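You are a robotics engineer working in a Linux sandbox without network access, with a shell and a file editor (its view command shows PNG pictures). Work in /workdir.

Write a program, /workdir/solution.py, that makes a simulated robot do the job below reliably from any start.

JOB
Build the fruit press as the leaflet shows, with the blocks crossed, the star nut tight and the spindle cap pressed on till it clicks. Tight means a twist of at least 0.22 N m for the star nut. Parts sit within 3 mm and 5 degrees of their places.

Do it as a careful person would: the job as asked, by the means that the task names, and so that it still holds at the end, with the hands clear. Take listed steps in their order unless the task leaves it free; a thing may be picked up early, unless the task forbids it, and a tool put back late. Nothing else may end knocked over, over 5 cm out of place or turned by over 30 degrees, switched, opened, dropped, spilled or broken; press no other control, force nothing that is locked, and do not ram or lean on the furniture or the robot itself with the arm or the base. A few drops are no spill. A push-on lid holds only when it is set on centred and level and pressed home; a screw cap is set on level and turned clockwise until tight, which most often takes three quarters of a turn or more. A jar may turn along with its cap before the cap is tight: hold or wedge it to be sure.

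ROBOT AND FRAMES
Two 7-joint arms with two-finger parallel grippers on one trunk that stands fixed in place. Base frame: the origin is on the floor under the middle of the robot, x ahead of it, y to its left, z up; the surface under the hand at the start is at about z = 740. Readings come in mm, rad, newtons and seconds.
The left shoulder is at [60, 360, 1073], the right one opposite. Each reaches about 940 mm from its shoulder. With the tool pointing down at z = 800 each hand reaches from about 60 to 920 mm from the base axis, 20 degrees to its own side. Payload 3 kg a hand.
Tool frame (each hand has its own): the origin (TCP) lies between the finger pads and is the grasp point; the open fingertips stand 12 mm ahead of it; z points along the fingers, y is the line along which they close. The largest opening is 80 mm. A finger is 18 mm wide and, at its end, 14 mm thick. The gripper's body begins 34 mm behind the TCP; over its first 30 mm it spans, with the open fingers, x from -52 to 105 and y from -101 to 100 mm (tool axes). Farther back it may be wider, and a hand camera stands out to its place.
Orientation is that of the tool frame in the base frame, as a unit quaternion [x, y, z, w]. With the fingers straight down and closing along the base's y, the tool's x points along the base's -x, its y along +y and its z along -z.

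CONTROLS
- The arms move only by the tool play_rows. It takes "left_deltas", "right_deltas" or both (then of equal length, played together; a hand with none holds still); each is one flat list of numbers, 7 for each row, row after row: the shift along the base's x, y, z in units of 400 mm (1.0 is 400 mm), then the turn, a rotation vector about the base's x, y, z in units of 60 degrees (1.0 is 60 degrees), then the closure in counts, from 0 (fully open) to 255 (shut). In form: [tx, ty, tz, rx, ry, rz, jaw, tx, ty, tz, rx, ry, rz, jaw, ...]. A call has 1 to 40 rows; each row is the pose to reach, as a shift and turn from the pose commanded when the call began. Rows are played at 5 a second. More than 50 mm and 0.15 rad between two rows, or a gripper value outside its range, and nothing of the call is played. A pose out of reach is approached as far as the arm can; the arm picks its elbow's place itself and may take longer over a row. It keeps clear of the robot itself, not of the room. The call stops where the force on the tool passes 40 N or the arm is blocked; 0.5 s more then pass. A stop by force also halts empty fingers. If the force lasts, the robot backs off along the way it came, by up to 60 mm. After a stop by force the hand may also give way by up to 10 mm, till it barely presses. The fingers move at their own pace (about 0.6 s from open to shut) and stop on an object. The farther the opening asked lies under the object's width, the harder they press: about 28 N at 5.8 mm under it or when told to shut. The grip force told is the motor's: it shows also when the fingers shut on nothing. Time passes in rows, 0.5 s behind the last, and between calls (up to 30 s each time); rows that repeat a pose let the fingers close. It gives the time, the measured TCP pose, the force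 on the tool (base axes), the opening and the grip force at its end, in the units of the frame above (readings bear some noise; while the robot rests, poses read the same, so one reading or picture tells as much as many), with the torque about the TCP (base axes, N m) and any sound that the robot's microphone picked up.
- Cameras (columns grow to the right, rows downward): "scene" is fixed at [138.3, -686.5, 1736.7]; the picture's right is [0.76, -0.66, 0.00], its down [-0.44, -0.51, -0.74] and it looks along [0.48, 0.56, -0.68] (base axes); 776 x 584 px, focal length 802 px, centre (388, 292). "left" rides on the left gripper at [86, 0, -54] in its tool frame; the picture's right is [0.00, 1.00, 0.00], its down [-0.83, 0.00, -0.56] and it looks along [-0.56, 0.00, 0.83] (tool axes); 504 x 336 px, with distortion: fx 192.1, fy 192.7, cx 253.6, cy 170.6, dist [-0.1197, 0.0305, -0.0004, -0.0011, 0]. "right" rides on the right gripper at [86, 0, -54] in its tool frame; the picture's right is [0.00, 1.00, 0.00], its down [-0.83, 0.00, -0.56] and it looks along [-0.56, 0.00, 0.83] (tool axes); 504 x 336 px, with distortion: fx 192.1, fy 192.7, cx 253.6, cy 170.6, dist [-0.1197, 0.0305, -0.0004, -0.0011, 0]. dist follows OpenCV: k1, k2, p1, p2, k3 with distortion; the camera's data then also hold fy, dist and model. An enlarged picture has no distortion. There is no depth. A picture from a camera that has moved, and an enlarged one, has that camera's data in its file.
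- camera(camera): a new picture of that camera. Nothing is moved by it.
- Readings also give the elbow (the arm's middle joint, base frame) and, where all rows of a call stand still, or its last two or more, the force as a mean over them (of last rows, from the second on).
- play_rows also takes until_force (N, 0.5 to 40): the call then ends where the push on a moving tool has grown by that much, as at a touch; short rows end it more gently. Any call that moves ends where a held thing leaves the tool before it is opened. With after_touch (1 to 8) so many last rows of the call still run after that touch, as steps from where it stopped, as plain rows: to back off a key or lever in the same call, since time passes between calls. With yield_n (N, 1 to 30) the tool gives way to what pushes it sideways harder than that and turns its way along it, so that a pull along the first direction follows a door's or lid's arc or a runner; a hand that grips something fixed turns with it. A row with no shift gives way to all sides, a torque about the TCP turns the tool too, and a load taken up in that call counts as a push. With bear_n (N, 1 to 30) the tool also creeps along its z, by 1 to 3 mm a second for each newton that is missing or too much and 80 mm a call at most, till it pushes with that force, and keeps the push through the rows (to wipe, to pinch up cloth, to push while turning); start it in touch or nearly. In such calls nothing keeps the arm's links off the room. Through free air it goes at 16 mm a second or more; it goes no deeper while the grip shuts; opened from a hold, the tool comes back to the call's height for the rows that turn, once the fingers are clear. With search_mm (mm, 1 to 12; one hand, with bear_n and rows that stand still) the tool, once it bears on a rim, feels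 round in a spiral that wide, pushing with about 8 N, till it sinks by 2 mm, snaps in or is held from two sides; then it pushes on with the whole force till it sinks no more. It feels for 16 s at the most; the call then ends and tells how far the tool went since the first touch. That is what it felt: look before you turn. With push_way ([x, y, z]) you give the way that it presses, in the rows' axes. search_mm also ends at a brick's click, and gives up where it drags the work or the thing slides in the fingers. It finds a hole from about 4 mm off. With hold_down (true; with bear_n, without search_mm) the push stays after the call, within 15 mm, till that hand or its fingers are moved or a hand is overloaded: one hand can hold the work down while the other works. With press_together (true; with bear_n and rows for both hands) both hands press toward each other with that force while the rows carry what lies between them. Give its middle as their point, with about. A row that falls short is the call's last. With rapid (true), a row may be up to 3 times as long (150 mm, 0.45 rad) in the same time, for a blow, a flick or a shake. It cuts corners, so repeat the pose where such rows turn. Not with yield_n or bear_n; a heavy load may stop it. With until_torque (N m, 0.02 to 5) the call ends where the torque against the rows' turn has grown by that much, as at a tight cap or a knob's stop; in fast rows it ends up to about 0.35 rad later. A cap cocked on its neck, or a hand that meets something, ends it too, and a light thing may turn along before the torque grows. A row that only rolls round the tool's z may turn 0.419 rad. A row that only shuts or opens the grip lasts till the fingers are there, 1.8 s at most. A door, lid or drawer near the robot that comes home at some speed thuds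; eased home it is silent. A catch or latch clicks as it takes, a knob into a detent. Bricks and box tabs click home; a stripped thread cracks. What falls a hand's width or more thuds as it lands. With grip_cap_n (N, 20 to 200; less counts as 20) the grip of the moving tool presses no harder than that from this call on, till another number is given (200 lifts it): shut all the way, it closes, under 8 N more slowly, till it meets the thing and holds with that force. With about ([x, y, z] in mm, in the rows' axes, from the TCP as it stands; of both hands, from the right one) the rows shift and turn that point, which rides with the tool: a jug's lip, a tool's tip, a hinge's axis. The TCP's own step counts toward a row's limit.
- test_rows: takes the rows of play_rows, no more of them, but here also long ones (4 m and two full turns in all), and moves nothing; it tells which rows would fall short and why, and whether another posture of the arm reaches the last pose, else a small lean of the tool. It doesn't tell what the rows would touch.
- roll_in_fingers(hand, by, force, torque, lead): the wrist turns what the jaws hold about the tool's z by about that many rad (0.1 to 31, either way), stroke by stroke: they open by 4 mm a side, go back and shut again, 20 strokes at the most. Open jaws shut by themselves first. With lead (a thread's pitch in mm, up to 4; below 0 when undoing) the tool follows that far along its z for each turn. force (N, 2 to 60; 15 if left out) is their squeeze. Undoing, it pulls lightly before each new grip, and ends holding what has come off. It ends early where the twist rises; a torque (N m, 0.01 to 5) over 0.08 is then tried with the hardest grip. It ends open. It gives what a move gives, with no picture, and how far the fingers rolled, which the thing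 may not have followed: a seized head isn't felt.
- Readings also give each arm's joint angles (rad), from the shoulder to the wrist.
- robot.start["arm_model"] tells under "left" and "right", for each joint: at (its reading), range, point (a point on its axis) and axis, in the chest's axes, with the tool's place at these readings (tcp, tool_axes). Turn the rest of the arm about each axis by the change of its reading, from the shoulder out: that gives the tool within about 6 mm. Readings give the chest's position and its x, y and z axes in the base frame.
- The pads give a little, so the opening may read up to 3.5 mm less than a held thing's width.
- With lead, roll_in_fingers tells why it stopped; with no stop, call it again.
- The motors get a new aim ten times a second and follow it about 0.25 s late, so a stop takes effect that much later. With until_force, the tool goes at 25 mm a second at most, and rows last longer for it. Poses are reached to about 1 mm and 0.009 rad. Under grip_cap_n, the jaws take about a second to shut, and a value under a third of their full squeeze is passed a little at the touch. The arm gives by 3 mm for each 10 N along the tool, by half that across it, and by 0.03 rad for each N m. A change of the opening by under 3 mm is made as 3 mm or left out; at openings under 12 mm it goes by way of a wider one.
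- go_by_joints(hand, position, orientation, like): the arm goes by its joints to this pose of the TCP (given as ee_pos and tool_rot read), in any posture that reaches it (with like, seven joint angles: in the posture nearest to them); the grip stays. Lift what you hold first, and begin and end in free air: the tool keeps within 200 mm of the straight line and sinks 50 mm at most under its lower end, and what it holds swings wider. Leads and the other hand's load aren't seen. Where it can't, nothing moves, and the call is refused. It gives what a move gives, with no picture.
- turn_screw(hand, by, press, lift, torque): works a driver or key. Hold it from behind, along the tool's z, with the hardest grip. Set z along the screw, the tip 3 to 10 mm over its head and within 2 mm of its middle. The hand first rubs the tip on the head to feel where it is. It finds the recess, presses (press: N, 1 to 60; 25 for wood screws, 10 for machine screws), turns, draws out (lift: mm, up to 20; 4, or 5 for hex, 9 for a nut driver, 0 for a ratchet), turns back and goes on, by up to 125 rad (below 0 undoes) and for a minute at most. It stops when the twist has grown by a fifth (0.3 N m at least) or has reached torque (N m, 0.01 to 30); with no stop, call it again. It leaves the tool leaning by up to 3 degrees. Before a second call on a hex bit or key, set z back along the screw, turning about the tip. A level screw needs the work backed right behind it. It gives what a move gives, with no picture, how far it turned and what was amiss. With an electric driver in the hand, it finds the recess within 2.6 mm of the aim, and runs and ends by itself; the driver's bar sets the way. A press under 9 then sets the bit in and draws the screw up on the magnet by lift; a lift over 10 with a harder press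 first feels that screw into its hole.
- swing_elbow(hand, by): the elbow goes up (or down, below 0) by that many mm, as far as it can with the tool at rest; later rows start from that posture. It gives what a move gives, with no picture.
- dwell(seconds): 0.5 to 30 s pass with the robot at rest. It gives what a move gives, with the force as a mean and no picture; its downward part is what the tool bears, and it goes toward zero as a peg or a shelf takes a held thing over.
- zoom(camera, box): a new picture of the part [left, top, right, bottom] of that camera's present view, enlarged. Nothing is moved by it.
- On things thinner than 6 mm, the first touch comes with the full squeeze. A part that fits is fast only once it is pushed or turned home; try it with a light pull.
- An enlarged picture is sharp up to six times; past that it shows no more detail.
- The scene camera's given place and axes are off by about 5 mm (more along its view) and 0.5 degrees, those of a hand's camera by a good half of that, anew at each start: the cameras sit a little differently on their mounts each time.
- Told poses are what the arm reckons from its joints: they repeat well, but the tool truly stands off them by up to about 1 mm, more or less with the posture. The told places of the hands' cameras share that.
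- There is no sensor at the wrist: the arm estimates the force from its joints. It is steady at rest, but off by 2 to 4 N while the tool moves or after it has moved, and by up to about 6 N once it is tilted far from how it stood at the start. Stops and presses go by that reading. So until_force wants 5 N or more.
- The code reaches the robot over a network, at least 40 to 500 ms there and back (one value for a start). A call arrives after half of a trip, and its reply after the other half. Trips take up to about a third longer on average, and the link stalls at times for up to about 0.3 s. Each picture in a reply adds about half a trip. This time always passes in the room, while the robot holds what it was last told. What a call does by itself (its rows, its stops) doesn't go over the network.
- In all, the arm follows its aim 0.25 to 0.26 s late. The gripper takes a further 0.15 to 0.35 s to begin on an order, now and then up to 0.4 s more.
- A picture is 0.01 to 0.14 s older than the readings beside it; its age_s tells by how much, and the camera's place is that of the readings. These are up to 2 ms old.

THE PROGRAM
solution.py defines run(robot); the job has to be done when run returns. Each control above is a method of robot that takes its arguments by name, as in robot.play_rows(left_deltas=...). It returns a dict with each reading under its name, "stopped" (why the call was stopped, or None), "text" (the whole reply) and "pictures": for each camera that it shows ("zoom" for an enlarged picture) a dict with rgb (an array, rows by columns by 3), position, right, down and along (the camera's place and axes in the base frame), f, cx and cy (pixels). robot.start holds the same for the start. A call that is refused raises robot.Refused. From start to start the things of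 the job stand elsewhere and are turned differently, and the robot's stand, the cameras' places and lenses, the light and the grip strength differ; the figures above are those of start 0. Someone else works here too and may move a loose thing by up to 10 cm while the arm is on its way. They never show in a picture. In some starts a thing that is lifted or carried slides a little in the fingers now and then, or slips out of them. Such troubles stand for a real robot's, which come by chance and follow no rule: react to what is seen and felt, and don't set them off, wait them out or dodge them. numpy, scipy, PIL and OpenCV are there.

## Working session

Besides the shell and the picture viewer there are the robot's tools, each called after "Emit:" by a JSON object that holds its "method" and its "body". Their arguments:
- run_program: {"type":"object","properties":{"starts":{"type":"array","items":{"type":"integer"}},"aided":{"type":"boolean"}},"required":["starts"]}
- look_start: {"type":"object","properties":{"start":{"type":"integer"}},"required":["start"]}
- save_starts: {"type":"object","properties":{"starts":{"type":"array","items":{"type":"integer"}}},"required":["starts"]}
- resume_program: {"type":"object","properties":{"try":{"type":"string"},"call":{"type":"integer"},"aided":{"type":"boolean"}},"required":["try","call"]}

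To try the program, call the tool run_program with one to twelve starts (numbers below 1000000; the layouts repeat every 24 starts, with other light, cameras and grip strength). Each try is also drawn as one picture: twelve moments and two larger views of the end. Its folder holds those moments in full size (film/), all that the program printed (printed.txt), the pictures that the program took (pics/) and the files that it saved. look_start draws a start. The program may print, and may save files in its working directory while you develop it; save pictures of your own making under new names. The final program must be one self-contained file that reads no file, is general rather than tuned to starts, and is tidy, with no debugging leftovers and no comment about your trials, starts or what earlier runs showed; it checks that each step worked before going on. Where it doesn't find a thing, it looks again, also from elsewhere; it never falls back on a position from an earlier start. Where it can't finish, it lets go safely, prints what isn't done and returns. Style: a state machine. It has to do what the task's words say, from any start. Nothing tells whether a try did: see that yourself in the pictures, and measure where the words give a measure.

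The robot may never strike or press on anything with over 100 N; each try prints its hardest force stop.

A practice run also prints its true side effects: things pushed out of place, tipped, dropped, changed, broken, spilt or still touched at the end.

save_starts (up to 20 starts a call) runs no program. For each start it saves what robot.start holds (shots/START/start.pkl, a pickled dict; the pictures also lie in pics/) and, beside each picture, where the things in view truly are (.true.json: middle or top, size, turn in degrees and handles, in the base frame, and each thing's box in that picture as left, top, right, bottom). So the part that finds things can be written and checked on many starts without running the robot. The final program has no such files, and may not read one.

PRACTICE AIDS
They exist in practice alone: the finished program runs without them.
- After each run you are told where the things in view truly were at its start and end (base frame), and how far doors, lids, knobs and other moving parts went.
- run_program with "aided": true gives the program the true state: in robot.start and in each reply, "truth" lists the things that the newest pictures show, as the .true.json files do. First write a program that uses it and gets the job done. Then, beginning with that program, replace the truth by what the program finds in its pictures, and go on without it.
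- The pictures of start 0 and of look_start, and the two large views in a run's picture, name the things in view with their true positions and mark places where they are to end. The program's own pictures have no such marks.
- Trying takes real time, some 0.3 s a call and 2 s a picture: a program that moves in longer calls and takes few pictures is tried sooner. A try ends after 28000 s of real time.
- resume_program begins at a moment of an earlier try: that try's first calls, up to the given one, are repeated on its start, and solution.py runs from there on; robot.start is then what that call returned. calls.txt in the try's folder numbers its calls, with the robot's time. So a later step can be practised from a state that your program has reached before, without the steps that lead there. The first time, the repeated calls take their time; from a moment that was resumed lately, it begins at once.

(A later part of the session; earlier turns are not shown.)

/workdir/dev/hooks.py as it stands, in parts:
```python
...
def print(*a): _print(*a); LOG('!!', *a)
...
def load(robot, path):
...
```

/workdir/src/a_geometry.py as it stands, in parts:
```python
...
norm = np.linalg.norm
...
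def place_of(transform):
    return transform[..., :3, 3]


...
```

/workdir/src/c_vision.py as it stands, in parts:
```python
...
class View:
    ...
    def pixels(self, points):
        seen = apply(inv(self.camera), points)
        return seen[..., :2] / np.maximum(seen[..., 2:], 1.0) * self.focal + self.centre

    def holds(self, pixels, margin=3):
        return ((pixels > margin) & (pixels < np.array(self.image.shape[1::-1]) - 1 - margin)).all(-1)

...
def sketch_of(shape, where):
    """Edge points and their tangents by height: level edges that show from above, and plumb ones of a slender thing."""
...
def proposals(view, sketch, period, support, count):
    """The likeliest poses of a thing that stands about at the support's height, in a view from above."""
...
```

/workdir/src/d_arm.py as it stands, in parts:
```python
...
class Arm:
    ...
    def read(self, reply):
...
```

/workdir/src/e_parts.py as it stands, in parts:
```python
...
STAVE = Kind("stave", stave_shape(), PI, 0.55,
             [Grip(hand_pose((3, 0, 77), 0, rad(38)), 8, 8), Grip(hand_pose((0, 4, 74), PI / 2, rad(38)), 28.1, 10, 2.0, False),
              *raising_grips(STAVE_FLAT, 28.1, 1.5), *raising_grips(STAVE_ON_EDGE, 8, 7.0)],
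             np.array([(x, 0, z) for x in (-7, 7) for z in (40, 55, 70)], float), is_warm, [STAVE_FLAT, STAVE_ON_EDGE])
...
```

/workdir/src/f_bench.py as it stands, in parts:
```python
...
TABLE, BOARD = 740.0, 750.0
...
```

```bash
cd /workdir; cat src/g_plan.py
```

```text
# ---------------------------------------------------------------------------------------------
# Planning

HOVER = 60.0
SMALL = (WASHER, NUT, CAP)
UNDERSIDE = FRAME_KIND.skin[FRAME_KIND.skin[:, 2] < 52] + (0, 0, 3)


@dataclass
class Hold:
    """A way to have a hand on a thing at some place."""
    cost: float
    arm: Arm
    grip: Grip
    pose: np.ndarray        # the twin of the thing's pose that the grip refers to


@dataclass
class Job:
    """One thing to be carried to one place."""
    thing: Thing
    arm: Arm
    grip: Grip
    start: np.ndarray       # the twin of the thing's pose that the grip refers to
    target: np.ndarray      # the thing's pose at the end; in the frame's axes if it is built in
    step: Step = None
    cost: float = 0.0
    tries: int = 0
    gaugings: int = 0

    @classmethod
    def joining(cls, thing, take, leave, step=None, axes=np.eye(4)):
        return cls(thing, take.arm, take.grip, take.pose, inv(axes) @ leave.pose, step, take.cost + leave.cost + take.grip.cost)


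def cheapest(options):
    return min((option for option in options if option and option.cost < np.inf),
               key=lambda option: option.cost, default=None)


def hold_at(arm, grip, twins, relief, low=0.0, high=HOVER):
    """The easiest of the twins for this grip, with the hand between these two lifts."""
    tools, best = np.array(twins) @ grip.tool, None
    costs = np.maximum(*(arm.strain(shift(z=lift) @ tools) for lift in (low, high))) + 0.02 * abs(arm.posture(tools)[1] + PI / 2)
    for index in np.argsort(costs):
        if costs[index] < (best.cost if best else np.inf):
            points = np.vstack([apply(twins[index], grip.skin), arm.forearm(tools[index])]) + (0, 0, low)
            best = cheapest([best, Hold(costs[index] + relief.crowding(points), arm, grip, twins[index])])
    return best


def swept(start, goal):
    """Points that the frame's underside passes through when it is drawn from one pose to the other."""
    return np.vstack([apply(start, UNDERSIDE) + share * place_of(goal - start) * (1, 1, 0) for share in np.linspace(0.1, 1, 10)])


class Planner:
    """Chooses hands, grips and places."""

    def __init__(self, bench, arms):
        self.bench, self.arms = bench, arms

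    def holds(self, twins, relief, grips, low=0.0, high=HOVER, shunned=()):
        found = []
        for grip in grips:
            fresh = [twin for twin in twins if all(apart(twin @ grip.tool, tool)[1] > 0.2 for tool in shunned)]
            found += [hold_at(arm, grip, fresh, relief, low, high) for arm in self.arms if fresh]
        return sorted(filter(None, found), key=lambda hold: hold.cost + hold.grip.cost)

    def takes(self, thing, grips=None):
        twins = thing.kind.twins(thing.pose) + (STAVE.twins(thing.pose @ STAVE_REVERSED) if thing.kind is STAVE else [])
        return self.holds(twins, self.bench.relief(without=thing), grips or thing.kind.grips, shunned=thing.shunned)

    def seatings(self, step, frame, relief, grips=None):
        grips = grips or [grip for grip in step.kind.grips if grip.builds]
        return self.holds(step.kind.twins(frame @ step.seat), relief, grips, step.slide, step.entry - step.seat[2, 3] + 25)

    def next_job(self):
        """Builds in a part of the first open step, or else sets one where that can be done."""
        bench, relief, steps = self.bench, self.bench.relief(), self.bench.next_steps()
        seatings = {step: self.seatings(step, bench.frame.pose, relief) for step in steps}
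        takes = {thing: self.takes(thing) for thing in bench.loose if thing.kind is steps[0].kind}
        job = cheapest(Job.joining(thing, take, leave, step, bench.frame.pose)
                       for step in seatings for leave in seatings[step] for thing in takes for take in takes[thing]
                       if take.arm is leave.arm and take.grip is leave.grip)
        if job is None or job.cost > 4.5:
            aside = cheapest(self.set_aside(thing, takes[thing], sum(seatings.values(), [])) for thing in takes)
            job = aside if aside and (job is None or aside.cost + 3 < job.cost) else job
        return job or cheapest(self.into_the_open(thing) for thing in takes if any(seatings.values()))

    def into_the_open(self, thing):
        """A job that moves a toppled thing, as it lies, to where there is room to raise it."""
        kind = thing.kind
        if thing.pose[2, 2] < 0.8 and kind.toppled:
            raising = [Hold(0.0, arm, grip, None) for arm in self.arms for grip in kind.grips]
            return self.set_aside(thing, self.takes(thing, kind.shifting_grips), raising, lies=kind.toppled)
        return None

    def reseat(self, job):
        """Chooses the seat anew for a part that is held otherwise than planned. Tells whether there is one."""
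        frame, relief = self.bench.frame.pose, self.bench.relief(without=job.thing)
        best = cheapest(Job.joining(job.thing, leave, leave, step, frame) for step in self.bench.next_steps()
                        for leave in self.seatings(step, frame, relief, [job.grip]) if leave.arm is job.arm)
        if best:
            job.step, job.target = best.step, best.target
        return best is not None

    def spare_place(self, job):
        """Where the held thing can be put down on bare surface, or None."""
        relief, kind = self.bench.relief(without=job.thing), job.thing.kind
        places = [upright(spot, yaw) @ lie.pose for spot in self.bare_spots(45, [self.bench.frame.pose])
                  for yaw in np.arange(12) * PI / 6 for lie in kind.lies if norm((spot - place_of(job.target))[:2]) > 50]
        hold = hold_at(job.arm, job.grip, places, relief, 3) if places else None
        return hold and hold.pose

    def wrench_hold(self, nut):
        """The hold on the star nut that allows the longest stroke."""
        holds = [Hold(arm.strain(tool) - arm.clockwise_room(tool) + (0.0 if arm.calibrated else 9.0), arm, WRENCH, twin)
                 for arm in self.arms for twin in NUT.twins(nut.pose) for tool in [twin @ WRENCH.tool]
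                 if arm.strain(shift(z=30) @ tool) < 1]
        if not holds:
            raise Trouble("no hand can turn the star nut")
        return cheapest(holds)

    def bare_spots(self, radius, frames):
        """Places on the work surface with that much room, away from these poses of the frame."""
        bench, relief = self.bench, self.bench.relief()
        spots = COARSE.points(TABLE + 2)[::10, ::10][bench.room[::10, ::10] > radius + 8]
        known = np.array([place_of(other.pose) for other in bench.things()])
        spots = spots[(spots[:, 0] > bench.front + radius) & (spots[:, 0] < apply(bench.rack.pose, RACK.bounds)[:, 0].mean() + 40)
                      & (spots[:, 1] > known[:, 1].min() - 20) & (spots[:, 1] < known[:, 1].max())]
        spots[:, 2] = np.maximum(relief.height(spots), spots[:, 2])
        around = at_height(np.vstack([circle(share * radius, 12) for share in (0.4, 1.0)]), 1.0)
        return [spot for spot in spots if spot[2] <= BOARD and relief.overlap(spot + around, 12) < 0
                and all(norm((spot - place_of(frame))[:2]) > 170 for frame in frames)]

    def set_aside(self, thing, takes, sequels, frame=None, lies=None):
        """A job that leaves the thing where a hold like one of the sequels can take it, also once the frame has that pose."""
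        frames = [self.bench.frame.pose] + ([] if frame is None else [frame])
        kind, best = thing.kind, None
        relief = Relief([*self.bench.things(without=thing), Thing(FRAME_KIND, frames[-1])])
        later = {(hold.arm, hold.grip): hold.cost + hold.grip.cost for hold in sequels[::-1]}
        radius = max(np.ptp(apply(lie.pose, kind.skin)[:, :2], axis=0).max() / 2 for lie in lies or kind.lies[:1])
        for spot in self.bare_spots(radius, frames):
            detour = norm(spot - thing.middle) / 1000 + 20 / self.bench.room[COARSE.cells(spot)]
            for lie in lies or [kind.lies[0], *(lie for lie in kind.lies if lie.slant)]:
                for yaw in np.arange(0, lie.period or 0.1, rad(30)):
                    tipped = upright(spot, yaw) @ pose((0, 0, 6 * abs(lie.slant)), (0, lie.slant, 0)) @ lie.pose
                    job = cheapest(leave and Job.joining(thing, take, leave) for take in takes[:4]
                                   for leave in [hold_at(take.arm, take.grip, kind.twins(tipped), relief)])
                    if job and (best is None or job.cost + detour + min(later.values(), default=np.inf) < best.cost):
                        twins = kind.twins(upright(spot, yaw) @ lie.pose)
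                        job.cost += detour + min((cost + again.cost for (arm, grip), cost in later.items()
                                                  if (again := hold_at(arm, grip, twins, relief))), default=np.inf)
                        best = cheapest([best, job])
        return best

    def frame_place(self):
        """Where the frame should be drawn to for the hands to reach all of it, and to have room beside it."""
        bench, here = self.bench, self.bench.frame.pose
        moves = lattice(-np.arange(0, 221, 10), span(42, 7))[:, :3]
        moves = moves[abs(moves[:, 1]) <= -0.6 * moves[:, 0]]
        places = np.array([shift(*move) @ here for move in moves])
        small = [thing for thing in bench.loose if thing.kind in SMALL]
        relief = Relief([thing for thing in bench.things(without=bench.frame) if thing not in small])
        tracks = apply(here, at_height(FEET, 0)) + np.linspace(0, 1, 12)[:, None, None, None] * moves[:, None]
        room = bench.room[COARSE.cells(tracks)]
        for thing, reach in [(bench.frame, 112), *((thing, 60) for thing in small)]:
            room[norm((tracks - place_of(thing.pose))[..., :2], axis=-1) < reach] = 30
        room = room.min((0, 2))
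        slant = wrap(np.arctan2(moves[:, 1], moves[:, 0]) - yaw_of(here), FRAME_KIND.period)
        costs = norm(moves, axis=1) / 400 * (1 + 3 * abs(slant)) - np.minimum(room, 30) / 30
        costs += [relief.crowding(swept(here, place)) for place in places]
        costs[(room < 16) | (tracks[-1, ..., 0].min(1) < bench.front + 10)] = np.inf
        costs[~moves.any(1)] = -1.5
        for kind in (HALF_PLATE, STAVE, BLOCK):
            grip, parts = kind.grips[0], [thing.pose for thing in bench.loose if thing.kind is kind]
            if not parts:
                continue
            arm = min(self.arms, key=lambda arm: norm(place_of(np.mean(parts, axis=0)) - arm.shoulder))
            hands = np.vstack([apply(min(kind.twins(part), key=lambda twin: arm.posture(twin @ grip.tool)[0]), grip.skin)
                               for part in parts])
            gaps = KDTree(hands[hands[:, 2] < TABLE + 150, :2]).query(place_of(places)[:, :2])[0]
            costs += np.maximum(0, 80 - gaps) / 3
            for step in STEPS:
                if step.kind is kind and step not in bench.built:
                    tools = np.array([places @ twin @ grip.tool for twin in kind.twins(step.seat)])
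                    strains = np.maximum(*(arm.strain(shift(8, 0, lift) @ tools) for lift in (0, 75))).min(0)
                    costs += 0.3 * np.minimum(strains, 5) ** 2
        return places[np.argmin(costs)]

    def arranging_job(self, goal):
        """Clears the frame's way of small parts, then draws the frame to the goal; None once it is there."""
        bench, frame = self.bench, self.bench.frame
        way = place_of(goal - frame.pose) * (1, 1, 0)
        if way[0] > -15:
            return None
        for thing in bench.loose:
            if thing.kind in SMALL and (norm((thing.middle - place_of(goal))[:2]) < 150
                                        or Relief([thing]).overlap(swept(frame.pose, goal), 12) > 0):
                step = next(step for step in STEPS if step.kind is thing.kind)
                job = self.set_aside(thing, self.takes(thing), self.seatings(step, goal, Relief([])), goal)
                if job:
                    return job
        near, far = Relief([thing for thing in bench.things() if thing is not frame]), bench.relief(without=frame)
        jobs = []
        for twin in FRAME_KIND.twins(frame.pose):
            slant = abs(wrap(yaw_of(twin) - np.arctan2(way[1], way[0])))
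            for take in self.holds([twin], near, FRAME_KIND.grips) if slant < rad(40) else ():
                leave = hold_at(take.arm, take.grip, [shift(*way) @ twin], far)
                if leave:
                    grip = Grip(inv(frame.pose) @ twin @ take.grip.tool, take.grip.width, take.grip.slack)
                    cost = take.cost + leave.cost + 4 * slant + (0.0 if take.arm.calibrated else 0.5)
                    jobs.append(Job(frame, take.arm, grip, frame.pose, shift(*way) @ frame.pose, cost=cost))
        return cheapest(jobs)
```

```bash
cd /workdir; head -c 29000 src/h_builder.py
```

```text
# ---------------------------------------------------------------------------------------------
# The state machine

class State(Enum):
    SURVEY = auto()
    CHOOSE = auto()
    CALIBRATE = auto()
    EXAMINE = auto()
    PICK = auto()
    SLIDE = auto()
    GAUGE = auto()
    SET_DOWN = auto()
    INSERT = auto()
    VERIFY = auto()
    TIGHTEN = auto()
    PRESS = auto()
    RECOVER = auto()
    INSPECT = auto()
    LEAVE = auto()
    DONE = auto()


LOOKOUTS = [[("left", 660, 400), ("left", 660, 130), ("right", 660, -130), ("right", 660, -380)],
            [("left", 790, 400), ("left", 790, 130)],
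            [("left", 570, 400), ("left", 570, 130)],
            [("right", 790, -130), ("right", 790, -380), ("right", 570, -130), ("right", 570, -380)]]
CALIBRATION_POSES = [(-170, 34), (-185, 8), (-115, 18), (-55, 0), (0, -18), (55, 0)]    # turn and lean, degrees
FRAME_OUTLINE = np.vstack([at_height(circle(68, 12), RING_TOP), (0, 0, SPINDLE_TOP)])
NUDGES = [(0, -1.3), (0, 1.3), (1.3, 0), (-1.3, 0)]                                     # in the axes of a part that sticks
CLEAR_HEIGHT = 1010.0


class Builder:
    def __init__(self, robot):
        self.robot = robot
        self.arms = {side: Arm(robot, side) for side in ("left", "right")}
        self.bench = Bench()
        self.planner = Planner(self.bench, list(self.arms.values()))
        self.frame_goal = None
        self.arranged = False
        self.job = None
        self.held = None            # pose of the job's thing in the tool, while the jaws hold it
        self.grasp_width = None     # how wide the jaws stood when that pose was found
        self.trouble = None
        self.patience = 30          # how many more setbacks and detours are put up with
        self.surveys = self.strokes = 0
        self.state = State.SURVEY

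    def run(self):
        while self.state is not State.DONE:
            try:
                self.state = getattr(self, self.state.name.lower())()
            except (Trouble, self.robot.Refused) as trouble:
                print(f"{self.state.name.lower()}: {trouble}")
                self.trouble = trouble
                self.patience -= 1
                self.state = State.RECOVER if self.patience > -8 else State.DONE
        self.report()

    def report(self):
        bench = self.bench
        undone = [f"a {step.kind.name} is not in place" for step in STEPS if step not in bench.built]
        undone += ["the star nut is not tight"] * (not bench.tight) + ["the cap has not clicked"] * (not bench.clicked)
        print("Not done: " + "; ".join(undone) if undone else "The fruit press is built.")

    # Moving about

    def travel(self, arm, goal):
        """Up, across and down to the goal, clear of all that is known."""
        load = self.job.thing if self.held is not None and arm is self.job.arm else None
        relief, start = self.bench.relief(without=load), arm.tool
        skin = hand_skin(arm.opening) if load is None else np.vstack([hand_skin(arm.width), apply(self.held, load.kind.skin)])
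        level, margin = 0.0, 15 if load is None else 25
        for step in (start, *arm.between(start, goal, pace=15.0)):
            points = np.vstack([apply(step, skin), arm.forearm(step)])
            level = max(level, step[2, 3] + max(relief.overlap(points, 12), TABLE + 20 - points[:, 2].min()) + margin)
        if start[2, 3] < level:
            arm.go(shift(z=level - start[2, 3]) @ start)
        arm.cruise(shift(z=max(0.0, level - goal[2, 3])) @ goal)
        if goal[2, 3] < level:
            arm.go(goal)

    def take_turn(self, arm):
        """Gets the other arm out of the way."""
        for other in self.arms.values():
            if other is not arm and apart(other.tool, other.rest)[0] > 30:
                self.travel(other, other.rest)

    def let_go(self):
        self.job.arm.set_opening(self.job.grip.width + self.job.grip.slack)
        self.held = None

    def holds(self, thing):
        return self.held is not None and thing is self.job.thing

    # Looking

    def sight(self, view, thing, reach, rise, screens=()):
        """Brings the pose of a resting thing up to date."""
        kind, shape, guess = thing.kind, thing.kind.shape, thing.pose
        screens = [*screens, *((other.kind.shape, other.pose) for other in self.bench.things()
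                               if other is not thing and not self.holds(other) and apart(other.pose, guess)[0] < 220)]
        twist = 0.0 if thing.is_round else min(0.2, reach / 50)
        sighting = locate(view, shape, guess, reach, rise, twist, screens, 4 if reach > 5 else 1)
        if kind is CAP and reach > 5:
            spot = upright((*thing.middle[:2], apply(guess, kind.skin)[:, 2].min()))
            other = max((locate(view, shape, spot @ lie.pose, reach, 3, lie.period / 2, screens, 3) for lie in kind.lies
                         if lie.period or abs(lie.pose[2, 2] - guess[2, 2]) > 0.5), key=lambda found: found.evidence)
            sighting = other if other.evidence > sighting.evidence + 3 else sighting
        if sighting.score < 0.75 * kind.least:
            raise Trouble(f"the {kind.name} doesn't show where it was", suspect=thing)
        thing.pose = sighting.pose

    def look_at(self, arm, thing, reach, rise, screens=()):
        outline = FRAME_OUTLINE if thing.kind is FRAME_KIND else thing.kind.shape.bounds
        points = apply(thing.pose, outline)
        view = arm.look(np.vstack([points + reach + 3, points - reach - 3]), least=45.0)
        self.sight(view, thing, reach, rise, screens)
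        return view

    def has_slid(self, view):
        """Whether there are signs that the held thing isn't in the jaws as it was."""
        job, shape, guess = self.job, self.job.thing.kind.shape, view.tool @ self.held
        screens = [(part.kind.shape, part.pose) for part in self.bench.press()]
        kept = fit([view], shape, guess, view.tool, (0.7, 0.5, 0.7, 0.005, 0.01, 0.005), screens)
        slid = search([view], shape, guess, view.tool, lattice(x=span(7, 0.7), z=span(7, 0.7), ry=span(0.24, 0.03)),
                           (1.5, 0.7, 1.5, 0.01, 0.03, 0.01), screens)
        signs = kept.score < 0.58 or slid.evidence - kept.evidence > 0.1 * slid.count or abs(job.arm.width - self.grasp_width) > 0.35
        return signs and job.gaugings < job.tries + 2


    def sight_seat(self, view, part, lifts, twist):
        """Finds how high a part sits on the spindle or in its slot, and how it is turned. Tells if it shows at all."""
        shape, axes = part.kind.shape, part.pose
        screens = [(other.kind.shape, other.pose) for other in self.bench.press() if other is not part]
        spread = (0.15, 0.15, 2, 0.003, 0.003, 0.03 if twist else 1e-5)
        sighting = fit([view], shape, axes, axes, spread, screens)
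        found = search([view], shape, axes, axes, lattice(z=np.arange(*lifts, 0.5), rz=span(twist, 0.02)), spread, screens, 2)
        if found.score > sighting.score + (0.1 if sighting.score > 0.7 else 0.0):
            sighting = found
        change = inv(axes) @ sighting.pose
        part.seat = part.seat @ upright((0, 0, change[2, 3]), yaw_of(change))
        return sighting.score > 0.35

    def look_over_seat(self, reach):
        """Looks at the frame and the held part together."""
        arm, shape, frame = self.job.arm, self.job.thing.kind.shape, self.bench.frame
        view = arm.look(np.vstack([apply(frame.pose, FRAME_OUTLINE), apply(arm.tool @ self.held, shape.bounds)]))
        self.sight(view, frame, reach, 2, [(shape, view.tool @ self.held)])
        return view

    def over_seat(self, lift, aside=(0, 0)):
        """The tool's pose that has the held part so far over its seat, and so far aside in its own axes."""
        return self.bench.frame.pose @ self.job.target @ shift(*aside, lift) @ inv(self.held)

    def lift_over(self, goal):
        return self.job.arm.tool[2, 3] - goal[2, 3]

    # States

    def survey(self):
        """Looks over the table from above till all that is needed is found; each time from other spots."""
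        bench, views, searched = self.bench, [], 0
        nudge = turned((min(self.surveys, 1) * 35, 0), 2.4 * self.surveys)
        self.surveys += 1
        bench.room[:] = 0
        for lookouts in LOOKOUTS:
            for side, *spot in lookouts:
                arm = self.arms[side]
                self.take_turn(arm)
                if self.held is None:
                    arm.opening = FULL_OPENING
                self.travel(arm, arm.vantage(np.append(spot + nudge, TABLE), PI, rad(34), 400))
                views.append(arm.look(apply(arm.tool @ CAMERA_IN_TOOL, [(-300, -270, 400), (300, 170, 400)])))
                bench.note_room(views[-1])
            if bench.frame.pose is None:
                bench.find_frame(views)
            if bench.rack.pose is None:
                bench.find_rack(views)
            if bench.frame.pose is not None and bench.rack.pose is not None:
                bench.find_parts(views[searched:])
                searched = len(views)
                if not any(bench.lacking(kind) for kind in KINDS):
                    break
        for kind in KINDS:
            if searched and bench.lacking(kind):
                bench.find_stray(kind, views)
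        return State.CHOOSE

    def choose(self):
        bench = self.bench
        if self.held is not None:
            return State.INSERT if self.job.step else State.SET_DOWN
        if self.patience <= 0:
            return State.LEAVE
        if bench.frame.pose is None or bench.rack.pose is None:
            self.patience -= 4
            return State.SURVEY
        if NUT_STEP in bench.built and not bench.tight:
            return State.TIGHTEN
        if len(bench.built) == len(STEPS):
            return State.INSPECT
        wanted = bench.next_steps()[0].kind
        if not any(thing.kind is wanted for thing in bench.loose):
            print(f"no {wanted.name} is in sight")
            self.patience -= 4
            return State.SURVEY
        job = None
        if not self.arranged:
            if self.frame_goal is None:
                self.frame_goal = self.planner.frame_place()
            job = self.planner.arranging_job(self.frame_goal)
            self.arranged = job is None
        job = job or self.planner.next_job()
        if job is None:
            print(f"no hand can bring a {wanted.name} to its place")
            for thing in [thing for thing in bench.loose if thing.kind is wanted]:
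                bench.forget(thing)
            self.frame_goal, self.arranged = None, False
            self.patience -= 4
            return State.SURVEY
        self.job, job.thing.pose = job, job.start
        self.take_turn(job.arm)
        if not job.arm.calibrated:
            return State.CALIBRATE
        return State.EXAMINE if job.thing.doubtful and job.thing is not bench.frame else State.PICK

    def calibrate(self):
        """Finds how the camera sits on its mount, from pictures of the frame taken all round."""
        arm, frame, views = self.job.arm, self.bench.frame, []
        for turn, lean in CALIBRATION_POSES:
            middle = apply(frame.pose, (0, 0, RING_TOP))
            self.travel(arm, arm.vantage(middle, arm.bearing(middle) + arm.sense * rad(turn), rad(lean), 215, aside=35))
            views.append((self.look_at(arm, frame, 18, 10), frame.pose))
        marks = np.vstack([at_height(circle(60, 4), RING_TOP), (0, 0, SPINDLE_TOP)])
        for _ in range(2):
            fits = [fit([view], FRAME, where, shift(*apply(where, (0, 0, RING_TOP))), (5, 5, 5, 0.03, 0.03, 0.03)).pose
                    for view, where in views]
            seen = [apply(inv(view.camera) @ where, marks) for (view, _), where in zip(views, fits)]

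            def misses(amounts):
                mount, where = pose(amounts[:3], amounts[3:6]), frame.pose @ upright(amounts[6:9], amounts[9])
                return np.ravel([apply(view.told @ mount, points) - apply(where, marks) for (view, _), points in zip(views, seen)])

            amounts = least_squares(misses, np.zeros(10), loss="soft_l1", x_scale=[1, 1, 1, 0.01, 0.01, 0.01, 1, 1, 1, 0.01]).x
            error = np.sqrt(np.mean(misses(amounts) ** 2))
            if error > 1.5:
                raise Trouble("the pictures of the frame don't agree")
            arm.mount, frame.pose = pose(amounts[:3], amounts[3:6]), frame.pose @ upright(amounts[6:9], amounts[9])
            views = [(View(view.picture, arm.mount, view.width), frame.pose) for view, _ in views]
        arm.calibrated = True
        return State.CHOOSE

    def examine(self):
        """Looks from three sides at a thing that may be tipped, or gone."""
        arm, thing = self.job.arm, self.job.thing
        shape, views = thing.kind.shape, []
        bounds = np.vstack([apply(thing.pose, shape.bounds) + margin for margin in (-30, 30)])
        for turn in rad([-180, -100, 0]):
            self.travel(arm, arm.vantage(thing.middle, arm.bearing(thing.middle) + arm.sense * turn, rad(8), 320))
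            views.append(arm.look(bounds))
        sighting = pinpoint(views, shape, thing.pose, 0.0 if thing.is_round else 0.2, self.bench.screens(thing.middle, without=thing))
        if sighting.score + sighting.closure < 0.9:
            raise Trouble(f"the {thing.kind.name} is not there", missing=thing)
        thing.pose, thing.doubtful, thing.examined = sighting.pose, False, True
        return State.CHOOSE

    def pick(self):
        job = self.job
        arm, thing, grip = job.arm, job.thing, job.grip
        planned, on_level = thing.pose, thing.kind is STAVE and thing.pose[2, 3] > TABLE + 5 and abs(thing.pose[2, 2]) > 0.999
        arm.opening = min(grip.width + grip.slack, FULL_OPENING)
        self.travel(arm, shift(z=HOVER) @ thing.pose @ grip.tool)
        self.look_at(arm, thing, 15, 0 if on_level else 10)
        if apart(thing.pose, planned)[1] > 0.3 or norm((thing.pose - planned)[2, :3]) > 0.1:
            raise Trouble(f"the {thing.kind.name} lies otherwise than it seemed")
        clear = apply(thing.pose, thing.kind.skin)[:, 2].max() + 5 - apply(thing.pose, grip.skin)[:, 2].min()
        arm.go(shift(z=min(clear, HOVER)) @ thing.pose @ grip.tool, pace=20.0)
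        self.look_at(arm, thing, 4, 0 if on_level else 2)
        goal = thing.pose @ grip.tool
        arm.settle(shift(z=self.lift_over(goal)) @ goal, within=0.8)
        if arm.move(goal, pace=4.0, until_force=8) and apart(arm.tool, goal)[0] > 2.5:
            thing.shunned.append(goal)
            raise Trouble(f"the fingers met something over the {thing.kind.name}", suspect=thing)
        self.look_at(arm, thing, 3, 0 if on_level else 1)
        arm.settle(thing.pose @ grip.tool, within=0.6)
        arm.set_opening(0)
        if not arm.spans(grip.width):
            raise Trouble(f"the jaws missed the {thing.kind.name}", suspect=thing)
        if thing is self.bench.frame:
            return State.SLIDE
        self.held = inv(arm.tool) @ thing.pose
        self.held[1, 3] = inv(grip.tool)[1, 3]
        job.start = job.start if job.tries else thing.pose
        arm.go(shift(z=26) @ arm.tool, pace=8.0)
        self.grasp_width = arm.width
        return State.INSERT if job.step else State.SET_DOWN

    def slide(self):
        """Draws the frame over the table by its upper ring. The hand also pulls upward, so that the frame doesn't tip."""
        job, frame = self.job, self.bench.frame
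        arm, start, way = job.arm, job.arm.tool, place_of(job.target - frame.pose) * (1, 1, 0)
        path = [(0, 2), (0, 4), (0, 6), *((share, 7 + 2 * share) for share in np.linspace(0, 1, int(norm(way) / 4) + 2)),
                (1, 6), (0.99, 3), (0.99, 1), (0.99, 1)]
        stopped = arm.play([shift(*share * way + (0, 0, lift)) @ start for share, lift in path])
        frame.pose = shift(*place_of(arm.tool - start)[:2]) @ frame.pose
        self.let_go()
        self.patience -= 1
        arm.go(shift(z=HOVER + 40) @ arm.tool, pace=15.0)
        self.look_at(arm, frame, 25, 2)
        arm.require(stopped)
        return State.CHOOSE

    def gauge(self):
        """Shows the held thing to the other hand's camera, which tells its tilt; the hand's own then tells its place."""
        job = self.job
        arm, shape = job.arm, job.thing.kind.shape
        other = next(other for other in self.arms.values() if other is not arm)
        job.gaugings += 1
        self.travel(arm, hand_pose((540, arm.sense * 120, 1000), PI, rad(35)))
        guess = arm.tool @ self.held
        bounds = np.vstack([apply(guess, shape.bounds) + margin for margin in (-20, 20)])
        self.travel(other, other.vantage(bounds.mean(0), -other.sense * PI / 2, rad(-35), 420))
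        across, own, hand = other.look(bounds), arm.look(bounds), hand_screens(arm.tool, arm.width)
        axes = arm.tool
        shifts, stiff = lattice(x=span(6, 0.6), z=span(6, 0.6)), (1.5, 0.5, 1.5, 0.003, 0.003, 0.003)
        kept = search([across], shape, guess, axes, shifts, stiff, hand), fit([own], shape, guess, axes, (0.5, *stiff[1:]))
        tilted = search([across], shape, guess, axes, lattice(x=span(20, 1), z=span(20, 1), ry=span(0.45, 0.03)),
                               (3, 0.5, 3, 0.003, 0.05, 0.003), hand)
        slid = tilted, search([own], shape, tilted.pose, axes, shifts, stiff)
        self.grasp_width = arm.width
        if sum(found.evidence for found in slid) > sum(found.evidence + 0.05 * found.count for found in kept):
            self.held = inv(axes) @ slid[1].pose
            job.grip = Grip(inv(self.held), job.grip.width, job.grip.slack)
            if job.step and not self.planner.reseat(job):
                job.step, job.target = None, job.start
        return State.CHOOSE

    def set_down(self):
        job = self.job
        arm, thing = job.arm, job.thing
        self.take_turn(arm)
        self.travel(arm, shift(z=32) @ job.target @ inv(self.held))
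        if self.has_slid(arm.look(apply(arm.tool @ self.held, thing.kind.shape.bounds))):
            return State.GAUGE
        goal = job.target @ inv(self.held)
        arm.settle(shift(z=32) @ goal, within=0.8)
        touched = arm.move(shift(z=-12) @ goal, pace=2.0, until_force=6)
        if not touched or not arm.spans(job.grip.width) or (self.lift_over(goal) > 10 and job.tries < 5):
            raise Trouble(f"the {thing.kind.name} has not come to stand")
        thing.pose, thing.examined, thing.shunned = shift(*place_of(arm.tool - goal)) @ job.target, False, []
        self.let_go()
        self.patience -= 1
        arm.go(shift(z=45) @ arm.tool, pace=15.0)
        self.look_at(arm, thing, 8, 4)
        return State.CHOOSE

    def insert(self):
        job = self.job
        arm, step = job.arm, job.step
        entry = step.entry - step.seat[2, 3]
        self.take_turn(arm)
        self.travel(arm, self.over_seat(entry + 28))
        if self.has_slid(self.look_over_seat(8)):
            return State.GAUGE
        arm.settle(self.over_seat(entry + 28), within=1.0)
        arm.require(arm.move(self.over_seat(entry + 3), pace=5.0, until_force=9))
        self.look_over_seat(2)
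        arm.settle(self.over_seat(entry + 3), within=0.6)
        arm.heard, end = "", step.slide or -4
        if not arm.move(self.over_seat(entry - 5), pace=1.0, until_force=9):
            arm.move(*(self.over_seat(lift, (0, aside)) for lift, aside in step.bow), self.over_seat(end), pace=4.0, until_force=9)
        for aside in NUDGES:
            lift = self.lift_over(self.over_seat(0))
            if lift < step.slide + 6 or lift > entry + 3 or not arm.spans(job.grip.width):
                break
            arm.go(self.over_seat(lift + 3), pace=3.0)
            if not arm.move(self.over_seat(lift + 3, aside), self.over_seat(lift - 4, aside), pace=1.5, until_force=12):
                arm.move(self.over_seat(end), pace=3.0, until_force=10)
        if self.lift_over(self.over_seat(0)) > step.slide + 6 or not arm.spans(job.grip.width):
            raise Trouble(f"the {step.kind.name} doesn't go in")
        if step is CAP_STEP:
            return State.PRESS
        self.let_go()
        return State.VERIFY

    def verify(self):
        """Looks at the part aslant, in doubt from several sides; one that isn't seated is taken up again."""
        job, bench = self.job, self.bench
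        arm, kind, heading, faults = job.arm, job.thing.kind, yaw_of(job.arm.tool), []
        job.thing.pose = bench.frame.pose @ job.target
        top = apply(job.thing.pose, (0, 0, max(kind.skin[:, 2].max(), RING_TOP - job.target[2, 3])))
        for swing in rad([0, 50, -50, 100, -100]):
            part = Fitted(kind, bench.frame, job.target)
            self.travel(arm, arm.vantage(top, heading + swing, rad(8), 190))
            view = self.look_at(arm, bench.frame, 3, 2, [(kind.shape, part.pose)])
            if not self.sight_seat(view, part, (-4, 25), 0.16 if kind.period else 0):
                continue
            lift, turn = apart(job.target, part.seat)
            if lift < 5 and (turn < rad(3.5) or kind is NUT):
                bench.loose.remove(job.thing)
                bench.built[job.step] = part
                return State.CHOOSE
            if any(apart(fault, part.seat)[0] < 2.5 for fault in faults):
                print(f"the {kind.name} is {lift:.0f} mm and {np.degrees(turn):.0f} degrees off its seat")
                job.thing.pose, job.tries = part.pose, job.tries + 1
                self.patience -= 1
                return State.PICK if self.patience > 0 else State.LEAVE
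            faults.append(part.seat)
        raise Trouble(f"the {kind.name} doesn't show in the press", missing=job.thing)

    def tighten(self):
        """One stroke on the star nut. It is tight when the hand's twist falls far enough as the jaws let go."""
        bench, nut = self.bench, self.bench.built[NUT_STEP]
        self.strokes += 1
        if self.strokes > 24:
            return State.LEAVE
        hold = self.planner.wrench_hold(nut)
        arm, grasp = hold.arm, inv(nut.pose) @ hold.pose @ WRENCH.tool
        self.take_turn(arm)
        arm.opening = WRENCH.width + WRENCH.slack
        self.travel(arm, shift(z=35) @ nut.pose @ grasp)
        if not self.sight_seat(self.look_at(arm, bench.frame, 3, 2), nut, (-3, 3), 0.3):
            raise Trouble("the star nut doesn't show on the spindle")
        arm.go(nut.pose @ grasp, pace=10.0)
        arm.settle(nut.pose @ grasp, within=0.6)
        arm.set_opening(0)
        if not arm.spans(WRENCH.width):
            raise Trouble("the jaws missed the star nut")
        arm.go(shift(z=-1) @ arm.tool)
        axis, heading, height = place_of(nut.pose), arm.heading(arm.tool, arm.roll), nut.seat[2, 3] - NUT_HOME
        if arm.screw(axis, arm.clockwise_room(arm.tool) - 0.5, LEAD, 0.04 if height < 3.5 else 0.2, until_torque=0.3):
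            for _ in range(10):
                if arm.torque[2] < 0.5:
                    arm.screw(axis, rad(2), LEAD, 0.04)
        twist, turn = arm.torque[2], heading - arm.heading(arm.tool, arm.roll)
        arm.set_opening(WRENCH.width + WRENCH.slack)
        nut.seat = nut.seat @ upright((0, 0, -LEAD * turn / (2 * PI)), -turn)
        bench.tight = twist - arm.torque[2] > 0.36 and nut.seat[2, 3] < NUT_HOME + 2.5
        return State.CHOOSE

    def press(self):
        """Pushes the cap down on the spindle, harder each time, till it clicks."""
        arm = self.job.arm
        for force in (12, 20, 30, None):
            self.bench.clicked = "snap" in arm.heard or "click" in arm.heard
            if self.bench.clicked:
                self.let_go()
                return State.VERIFY
            if force:
                arm.move(self.over_seat(-6), pace=1.0, until_force=force)
        raise Trouble("the cap doesn't click")

    def recover(self):
        """Gets the hands clear, then tries again, puts the load down or looks for what is missing."""
        bench, job = self.bench, self.job
        suspect, missing = (getattr(self.trouble, name, None) for name in ("suspect", "missing"))
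        if suspect is not None:
            suspect.doubtful = True
            if suspect is bench.frame or suspect.examined:
                missing = suspect
        lost = self.held is not None and not job.arm.spans(job.grip.width)
        lost_in_press = lost and job.step and norm(place_of(job.arm.tool - self.over_seat(0))[:2]) < 6
        if lost:
            self.held, missing = None, job.thing
        for arm in self.arms.values():
            if arm.opening == 0 and self.held is None:
                arm.set_opening(max(arm.width + 10, job.grip.width + job.grip.slack))
            if arm.tool[2, 3] < CLEAR_HEIGHT - 5:
                arm.move(shift(z=CLEAR_HEIGHT - arm.tool[2, 3]) @ arm.tool, pace=15.0)
        if lost_in_press:
            return State.VERIFY
        if missing is not None:
            bench.forget(missing)
            if missing is bench.frame:
                self.frame_goal, self.arranged = None, False
            return State.SURVEY
        if self.held is None:
            return State.CHOOSE
        job.tries += 1
        if job.tries > 2 or self.patience <= 0:
            spare = self.planner.spare_place(job) if job.tries > 3 else None
            job.step, job.target = None, job.start if spare is None else spare
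        return State.GAUGE if job.tries < 3 and self.patience > 0 else State.CHOOSE

    def inspect(self):
        """A last look at the parts that can have turned or risen since they were built in."""
        bench, arm = self.bench, self.job.arm
        top = apply(bench.frame.pose, (0, 0, RING_TOP + 30))
        self.travel(arm, arm.vantage(top, yaw_of(arm.tool), rad(20), 200))
        view = self.look_at(arm, bench.frame, 3, 2)
        for step, part in bench.built.items():
            if step.kind in (BLOCK, CAP):
                self.sight_seat(view, part, (-3, 3), 0.16 if step.kind.period else 0)
        return State.LEAVE

    def leave(self):
        """Takes both hands well clear of the press."""
        left, right = self.arms.values()
        self.take_turn(right)
        for arm in (right, left):
            self.travel(arm, arm.home)
        return State.DONE


def run(robot):
    Builder(robot).run()
```

```bash
cd /workdir; export OMP_NUM_THREADS=1 OPENBLAS_NUM_THREADS=1; cat dev/lib.py; cat dev/hooks.py; cat dev/mk.sh dev/s.sh dev/f.sh; cat > dev/s6.py <<'E'
exec(open('/workdir/dev/s4.py').read().split("if __name__")[0])
b,views,b0,old=load(34);T=np.array((861,192,740.))
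print(len(views))
lie=STAVE.lies[0];sk=sketch_of(STAVE.shape,lie.pose)
for v in views:
    pr=proposals(v,sk,lie.period,TABLE+5,30)
    d=[norm((place_of(p)-T)[:2]) for p in pr]
    print(place_of(v.camera).round(),v.pixels(T+(0,0,40)).round(),v.holds(v.pixels(T+(0,0,40))),int(np.argmin(d)),round(min(d),1))
E
python dev/s6.py
```

```text
import pickle,sys,time,glob,os
for _f in sorted(glob.glob('/workdir/src/*.py')): exec(compile(open(_f).read(),_f,'exec'))
np.set_printoptions(suppress=True,linewidth=200,precision=2)
def P(T): return '(%.1f %.1f %.1f y%.1f)'%(*place_of(T),np.degrees(yaw_of(T)))
def V(run,n): return View(*pickle.load(open(glob.glob(f'/workdir/runs/{run}*/ov/{n:04d}.pkl')[0],'rb')))
def overlay(v,items,sc=2):
    im=cv2.resize(np.ascontiguousarray(v.picture['rgb'][...,::-1]),(504*sc,336*sc),interpolation=cv2.INTER_CUBIC);f=np.array([504*sc/v.image.shape[1],336*sc/v.image.shape[0]])
    for sh,T,scr in items:
        for p in v.pixels(apply(T,v.edges_of(sh,T,scr)[0])): cv2.circle(im,tuple(np.round(((p+.5)*f-.5)*16).astype(int)),14,(255,0,255),-1,cv2.LINE_AA,4)
    return im
def tile(ims,cols):
    ims=list(ims)
    while len(ims)%cols: ims.append(ims[0]*0)
    cv2.imwrite('/workdir/dev/m.png',np.vstack([np.hstack(ims[i:i+cols]) for i in range(0,len(ims),cols)]))
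def dims(make,p0,obs,round_=False):
    """fit sizes with the height fixed; obs: (view,pose,screens)"""
    p=np.array(p0,float);poses=[o[1] for o in obs]
    for it in range(4):
        sh=make(*p);J=[];R=[];W=[];n=len(p)
        for i,(v,_,scr) in enumerate(obs):
            T=poses[i]=v.fit(sh,poses[i],shift(*place_of(poses[i])),(3,3,1e-3,1e-5,1e-5,1e-5 if round_ else .05),scr,(4,3,2)).pose
            eye=apply(inv(T),place_of(v.camera));pts,tan=sh.edges(eye);ok=~sh.hides(pts,eye)&v.sees(apply(T,pts),scr)
            px=v.pixels(apply(T,pts[ok]));ways=v.ways(pts[ok],tan[ok],T);ac=turned(ways,PI/2);off,st=v.nearest_edges(px,ways,3)
            j=np.zeros((len(px),n+2*len(obs)))
            for k in range(n):
                q=make(*(p+1e-3*np.eye(n)[k])).edges(eye)[0]
                if len(q)==len(pts): j[:,k]=((v.pixels(apply(T,q[ok]))-px)*ac).sum(1)/1e-3
            for k in range(2): j[:,n+2*i+k]=((v.pixels(apply(T,pts[ok])+1e-3*np.eye(3)[k])-px)*ac).sum(1)/1e-3
            J.append(j);R.append(off);W.append(np.minimum(st/15,1)/(1+(off/1.2)**2))
        J,R,W=np.vstack(J),np.hstack(R),np.hstack(W)
        p+=np.linalg.solve(J.T@(J*W[:,None])+2*np.eye(J.shape[1]),J.T@(W*R))[:n]
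    return p
def B(run,call=None,state=''):
    """the builder as it was saved"""
    d=glob.glob(f'/workdir/runs/{run}' if run.endswith('/') else f'/workdir/runs/{run}*')[0]
    f=sorted(glob.glob(d+'/st/%s_%s*.pkl'%('%04d'%call if call is not None else '[0-9]*',state)))[-1]
    t={}
    for n,v in globals().items():
        if isinstance(v,(type,Shape)): t['g:'+n]=v
        if isinstance(v,Kind):
            t['k:'+n]=v;t['s:'+n]=v.shape
            for i,g in enumerate(v.grips+v.shifting_grips): t['p:%s:%d'%(n,i)]=g
    for i,s in enumerate(STEPS): t['t:%d'%i]=s
    for s in State: t['e:'+s.name]=s
    t['w']=WRENCH;t['robot']=None
    for s,l in pickle.load(open(d+'/st/lens.pkl','rb')).items(): t['lens:'+s]=l
    class Up(pickle.Unpickler):
        def persistent_load(self,k): return t.get(k)
    b=Up(open(f,'rb')).load();b.bench.room=b.bench.room.astype(float);b.bench.__dict__.setdefault('vanished',[]);[x.__dict__.setdefault('shunned',[]) for x in b.bench.things()]
    return b


# ======== development harness ========
import pickle, sys, types, os, io, time
np.set_printoptions(suppress=True, linewidth=200, precision=2)
def P(T): return '(%.1f %.1f %.1f|%.1f %.1f %.1f)' % (*place_of(T), *np.degrees(rotvec_of(T)))
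_G = globals()
def _table():
    t = {}
    for n, v in _G.items():
        if isinstance(v, type) and v.__module__ == __name__ or isinstance(v, Shape): t['g:' + n] = v
        if isinstance(v, Kind):
            t['k:' + n] = v; t['s:' + n] = v.shape
            for i, g in enumerate(v.grips + v.shifting_grips): t['p:%s:%d' % (n, i)] = g
    for i, s in enumerate(STEPS): t['t:%d' % i] = s
    t['w'] = WRENCH
    for s in State: t['e:' + s.name] = s
    return t
class Spy:
    def __init__(self, robot): self._r = robot; self.n = 0; self.start = robot.start; self.Refused = robot.Refused; self.t = 0
    def __getattr__(self, name):
        f = getattr(self._r, name)
        def call(**k):
            self.n += 1
            r = self.last = f(**k)
            if 't' in r: self.t = r['t']
            if name == 'play_rows':
                s = 'left' if 'left_deltas' in k else 'right'
                o = {a: b for a, b in k.items() if 'deltas' not in a}
                snd = r.get('sound') or r.get('sounds') or ''
                LOG('  #%d t%.0f %s rows %d %s -> %s F%s T%s w%.1f g%.0f E%s %s %s' % (self.n, self.t, s[0], len(k[s + '_deltas']) // 7, o or '', r[s + '_ee_pos'], r[s + '_contact_force'], r[s + '_ft_torque'], r[s + '_grip_width'], r[s + '_grip_force'], np.round(r[s + '_elbow']).astype(int), (r['stopped'] or '')[:70].replace('stopped in ', '').replace('the force on the tool changed by as much as was asked', 'touch'), snd))
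                x = [k + ': ' + str(v) for k, v in r.items() if not k.startswith(('left', 'right', 'chest', 'stopped', 'text', 'pictures', 'truth')) and k != 't']; x and LOG('    EXTRA', x)
            elif name == 'zoom': r['pictures']['zoom']['n'] = self.n
            else: LOG('  #%d' % self.n, name, k, r[k.get('hand', 'left') + '_elbow'], r['stopped'] or '', [k + ': ' + str(v) for k, v in r.items() if not k.startswith(('left', 'right', 'chest', 'stopped', 'text', 'pictures'))])
            return r
        return call
KEYS = set()
_log = open('log.txt', 'w', buffering=1)
def LOG(*a): _log.write(' '.join(map(str, a)) + '\n')
_print = print
def print(*a): _print(*a); LOG('!!', *a)
def dump(b, path):
    t = {id(v): k for k, v in _table().items()}; t[id(b.robot)] = 'robot'
    for a in b.arms.values(): t[id(a.lens)] = 'lens:' + a.side
    class Pk(pickle.Pickler):
        def persistent_id(self, o): return t.get(id(o))
    b.trouble = b.trouble and Trouble(str(b.trouble), getattr(b.trouble, 'suspect', None), getattr(b.trouble, 'missing', None))
    room = b.bench.room; b.bench.room = room.astype(np.float16)
    with open(path, 'wb') as f: Pk(f).dump(b)
    b.bench.room = room
def load(robot, path):
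    t = _table(); t['robot'] = robot
    for s, l in pickle.load(open(os.path.dirname(path) + '/lens.pkl', 'rb')).items(): t['lens:' + s] = l
    class Up(pickle.Unpickler):
        def persistent_load(self, k): return t.get(k)
    b = Up(open(path, 'rb')).load(); b.bench.room = b.bench.room.astype(float)
    b.bench.__dict__.setdefault('vanished', [])
    for x in b.bench.things(): x.__dict__.setdefault('shunned', [])
    if b.job and not hasattr(b.job, 'start'):
        j = b.job; turn = j.grasp @ inv(j.grip.tool); j.thing.pose = j.start = j.thing.pose @ turn; j.target = j.target @ turn; j.gaugings = 0; b.grasp_width = j.arm.width
        if b.held is not None: b.held = b.held @ turn
    return b
def name_of(shape): return next((v.name for v in _G.values() if isinstance(v, Kind) and v.shape is shape), 'x').split()[0]
_fit = fit
QUIET = [False]; HELD = []
_sh = Builder.has_slid
def has_slid(self, view, *a, **k):
    HELD.append(view.tool @ self.held); h = self.held
    try:
        r = _sh(self, view, *a, **k)
        if r: LOG('!! SLID?', view.picture['n'], self.job.thing.kind.name, self.job.arm.width, self.grasp_width)
        return r
    finally: HELD.clear()
Builder.has_slid = has_slid
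_ga = Builder.gauge
def gauge(self):
    h = self.held; r = _ga(self); LOG('!! GAUGED', P(self.held @ inv(h)), 'step', self.job.step and STEPS.index(self.job.step)); return r
Builder.gauge = gauge
_lg = Builder.let_go
def let_go(self):
    j = self.job
    if j.step and self.held is not None: LOG('   LETGO', j.thing.kind.name, P(inv(self.bench.frame.pose @ j.target) @ j.arm.tool @ self.held), 'roll %.2f %.2f stretch %.0f' % (j.arm.roll, *j.arm.posture(j.arm.tool)[::-1]))
    _lg(self)
Builder.let_go = let_go
def fit(views, shape, start, axes, spread, screens=(), **k):
    r = _fit(views, shape, start, axes, spread, screens, **k); self = views[0]
    n = self.picture.get('n'); key = (n, id(shape))
    if not QUIET[0] and n and (HELD or r.evidence > BEST.get(key, -1e9) + 1):
        BEST[key] = r.evidence
        LOG('    fit #%d %s %.2f/%d %s' % (n, name_of(shape), r.score, r.count, P(r.pose)), *(['d', (place_of(r.pose) - place_of(HELD[0] if HELD else start)).round(1), np.degrees(rotvec_of(inv(HELD[0] if HELD else start) @ r.pose)).round(1)] if HELD else []))
        if not hasattr(self, 'ov'): self.ov = cv2.resize(np.ascontiguousarray(self.picture['rgb'][..., ::-1]), None, fx=2, fy=2, interpolation=cv2.INTER_CUBIC)
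        for p in self.pixels(apply(r.pose, self.edges_of(shape, r.pose, screens)[0])):
            cv2.circle(self.ov, tuple(np.round((2 * p + .5) * 16).astype(int)), 14, (0, 255, 0) if shape is FRAME else (255, 0, 255), -1, cv2.LINE_AA, 4)
        cv2.imwrite('ov/%04d.jpg' % n, self.ov)
    return r
BEST = {}
_ss = Builder.sight_seat
def sight_seat(self, view, part, *a):
    h = part.seat; r = _ss(self, view, part, *a); LOG('   SEAT', part.kind.name, r, P(part.seat), P(inv(h) @ part.seat)); return r
Builder.sight_seat = sight_seat
def quiet(cls, name):
    f = getattr(cls, name)
    def g(*a, **k):
        q = QUIET[0]; QUIET[0] = True
        try: return f(*a, **k)
        finally: QUIET[0] = q
    setattr(cls, name, g)
for _n in ('find_frame', 'find_rack', 'find_parts', 'find_stray'): quiet(Bench, _n)
_look = Arm.look
def look(self, *a, **k):
    v = _look(self, *a, **k)
    pickle.dump((v.picture, self.mount, self.width), open('ov/%04d.pkl' % v.picture['n'], 'wb'))
    return v
Arm.look = look
def traced(name):
    f = getattr(Builder, name)
    def g(self):
        dump(self, 'st/%04d_%s.pkl' % (self.robot.n, name))
        j = self.job
        LOG('== %s #%d t%.0f cpu%.0f' % (name.upper(), self.robot.n, self.robot.t, time.process_time()), *((j.thing.kind.name, j.arm.side, 'grip', (j.thing.kind.grips + [j.grip]).index(j.grip), P(j.thing.pose), '->', P(j.target), 'cost %.1f' % j.cost) if j and name == 'pick' else ()))
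        if STOP(self): return State.DONE
        r = f(self)
        if name == 'calibrate': LOG('   mount', P(self.job.arm.mount), 'frame', P(self.bench.frame.pose))
        if name == 'examine': LOG('   examined', P(self.job.thing.pose))
        if name == 'survey': LOG('   found', [(x.kind.name, np.round(place_of(x.pose)).astype(int).tolist()) for x in self.bench.things() if x.kind is not STAVE], [P(x.pose) for x in self.bench.loose[-1:]])
        return r
    setattr(Builder, name, g)
RESUME = None
STOP = lambda b: False
#CONFIG
for _s in State:
    if hasattr(Builder, _s.name.lower()): traced(_s.name.lower())
def run(robot):
    spy = Spy(robot); os.makedirs('ov', exist_ok=True); os.makedirs('st', exist_ok=True)
    if RESUME:
        b = load(spy, RESUME); spy.n = int(os.path.basename(RESUME)[:4])
    else: b = Builder(spy)
    pickle.dump({s: a.lens for s, a in b.arms.items()}, open('st/lens.pkl', 'wb'))
    b.run()
    _print('built', len(b.bench.built), 'calls', spy.n, 't', spy.t)
#!/bin/bash
# mk.sh [final | config-lines-file]
cd /workdir
if [ "$1" = final ]; then cat src/*.py > solution.py; else
python - "$@" <<'PY'
import sys,glob
s=''.join(open(f).read() for f in sorted(glob.glob('src/*.py')))
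cfg='\n'.join(open(a).read() if a.endswith('.py') else ("RESUME=%r"%('/workdir/'+a) if a.endswith('.pkl') else a) for a in sys.argv[1:])
open('solution.py','w').write(s+open('dev/hooks.py').read().replace('#CONFIG',cfg))
PY
fi
python -m py_compile solution.py
#!/bin/bash
# short account of runs
cd /workdir
for d in runs/$1*; do echo "--- $d $(tail -1 $d/printed.txt | cut -c1-100) $(grep -o 'cpu[0-9]*' $d/log.txt | tail -1)"; awk '/^== /{s=$2" "$3} /^!!|EXTRA/{print s, $0}' $d/log.txt | cut -c1-230 | head -${2:-12}; done
R=${R:-026}
g () { awk -v a=$2 -v b=$3 '{if(match($0,/#[0-9]+/)){n=substr($0,RSTART+1,RLENGTH-1)+0} if(n>=a&&n<=b)print}' runs/${R}_start$1/log.txt | cut -c1-${4:-190}; }
h () { g $1 $2 $3 400 | grep -v -E "fit #[0-9]+ frame|== (CHOOSE|RECOVER)" | sed 's/ E\[[^]]*\]//; s/ T\[[^]]*\]//; s/{.until_force.: \([0-9]*\)}/U\1/' | cut -c1-${4:-135}; }
f () { g $1 $2 $3 400 | grep -v -E "fit #|EXTRA|SEAT" | sed 's/ T\[[^]]*\]//; s/{.until_force.: \([0-9]*\)}/U\1/' | cut -c1-${4:-150}; }
12
[ 679.  427. 1143.] [444.  51.] True 19 0.6
[ 680.  155. 1142.] [217.  52.] True 15 2.2
[ 682. -103. 1144.] [ 5. 53.] True 23 220.1
[ 683. -353. 1145.] [-197.   50.] False 0 398.8
[ 808.  426. 1142.] [446. 160.] True 1 2.6
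[ 809.  156. 1143.] [217. 162.] True 25 23.2
[ 588.  426. 1142.] [445. -25.] False 23 164.0
[ 589.  156. 1143.] [220. -23.] False 15 81.3
[ 813. -103. 1145.] [  7. 160.] True 23 11.6
[ 812. -353. 1144.] [-196.  158.] False 15 367.6
[ 592. -103. 1145.] [  9. -23.] False 23 236.0
[ 593. -352. 1145.] [-195.  -25.] False 29 433.6
```

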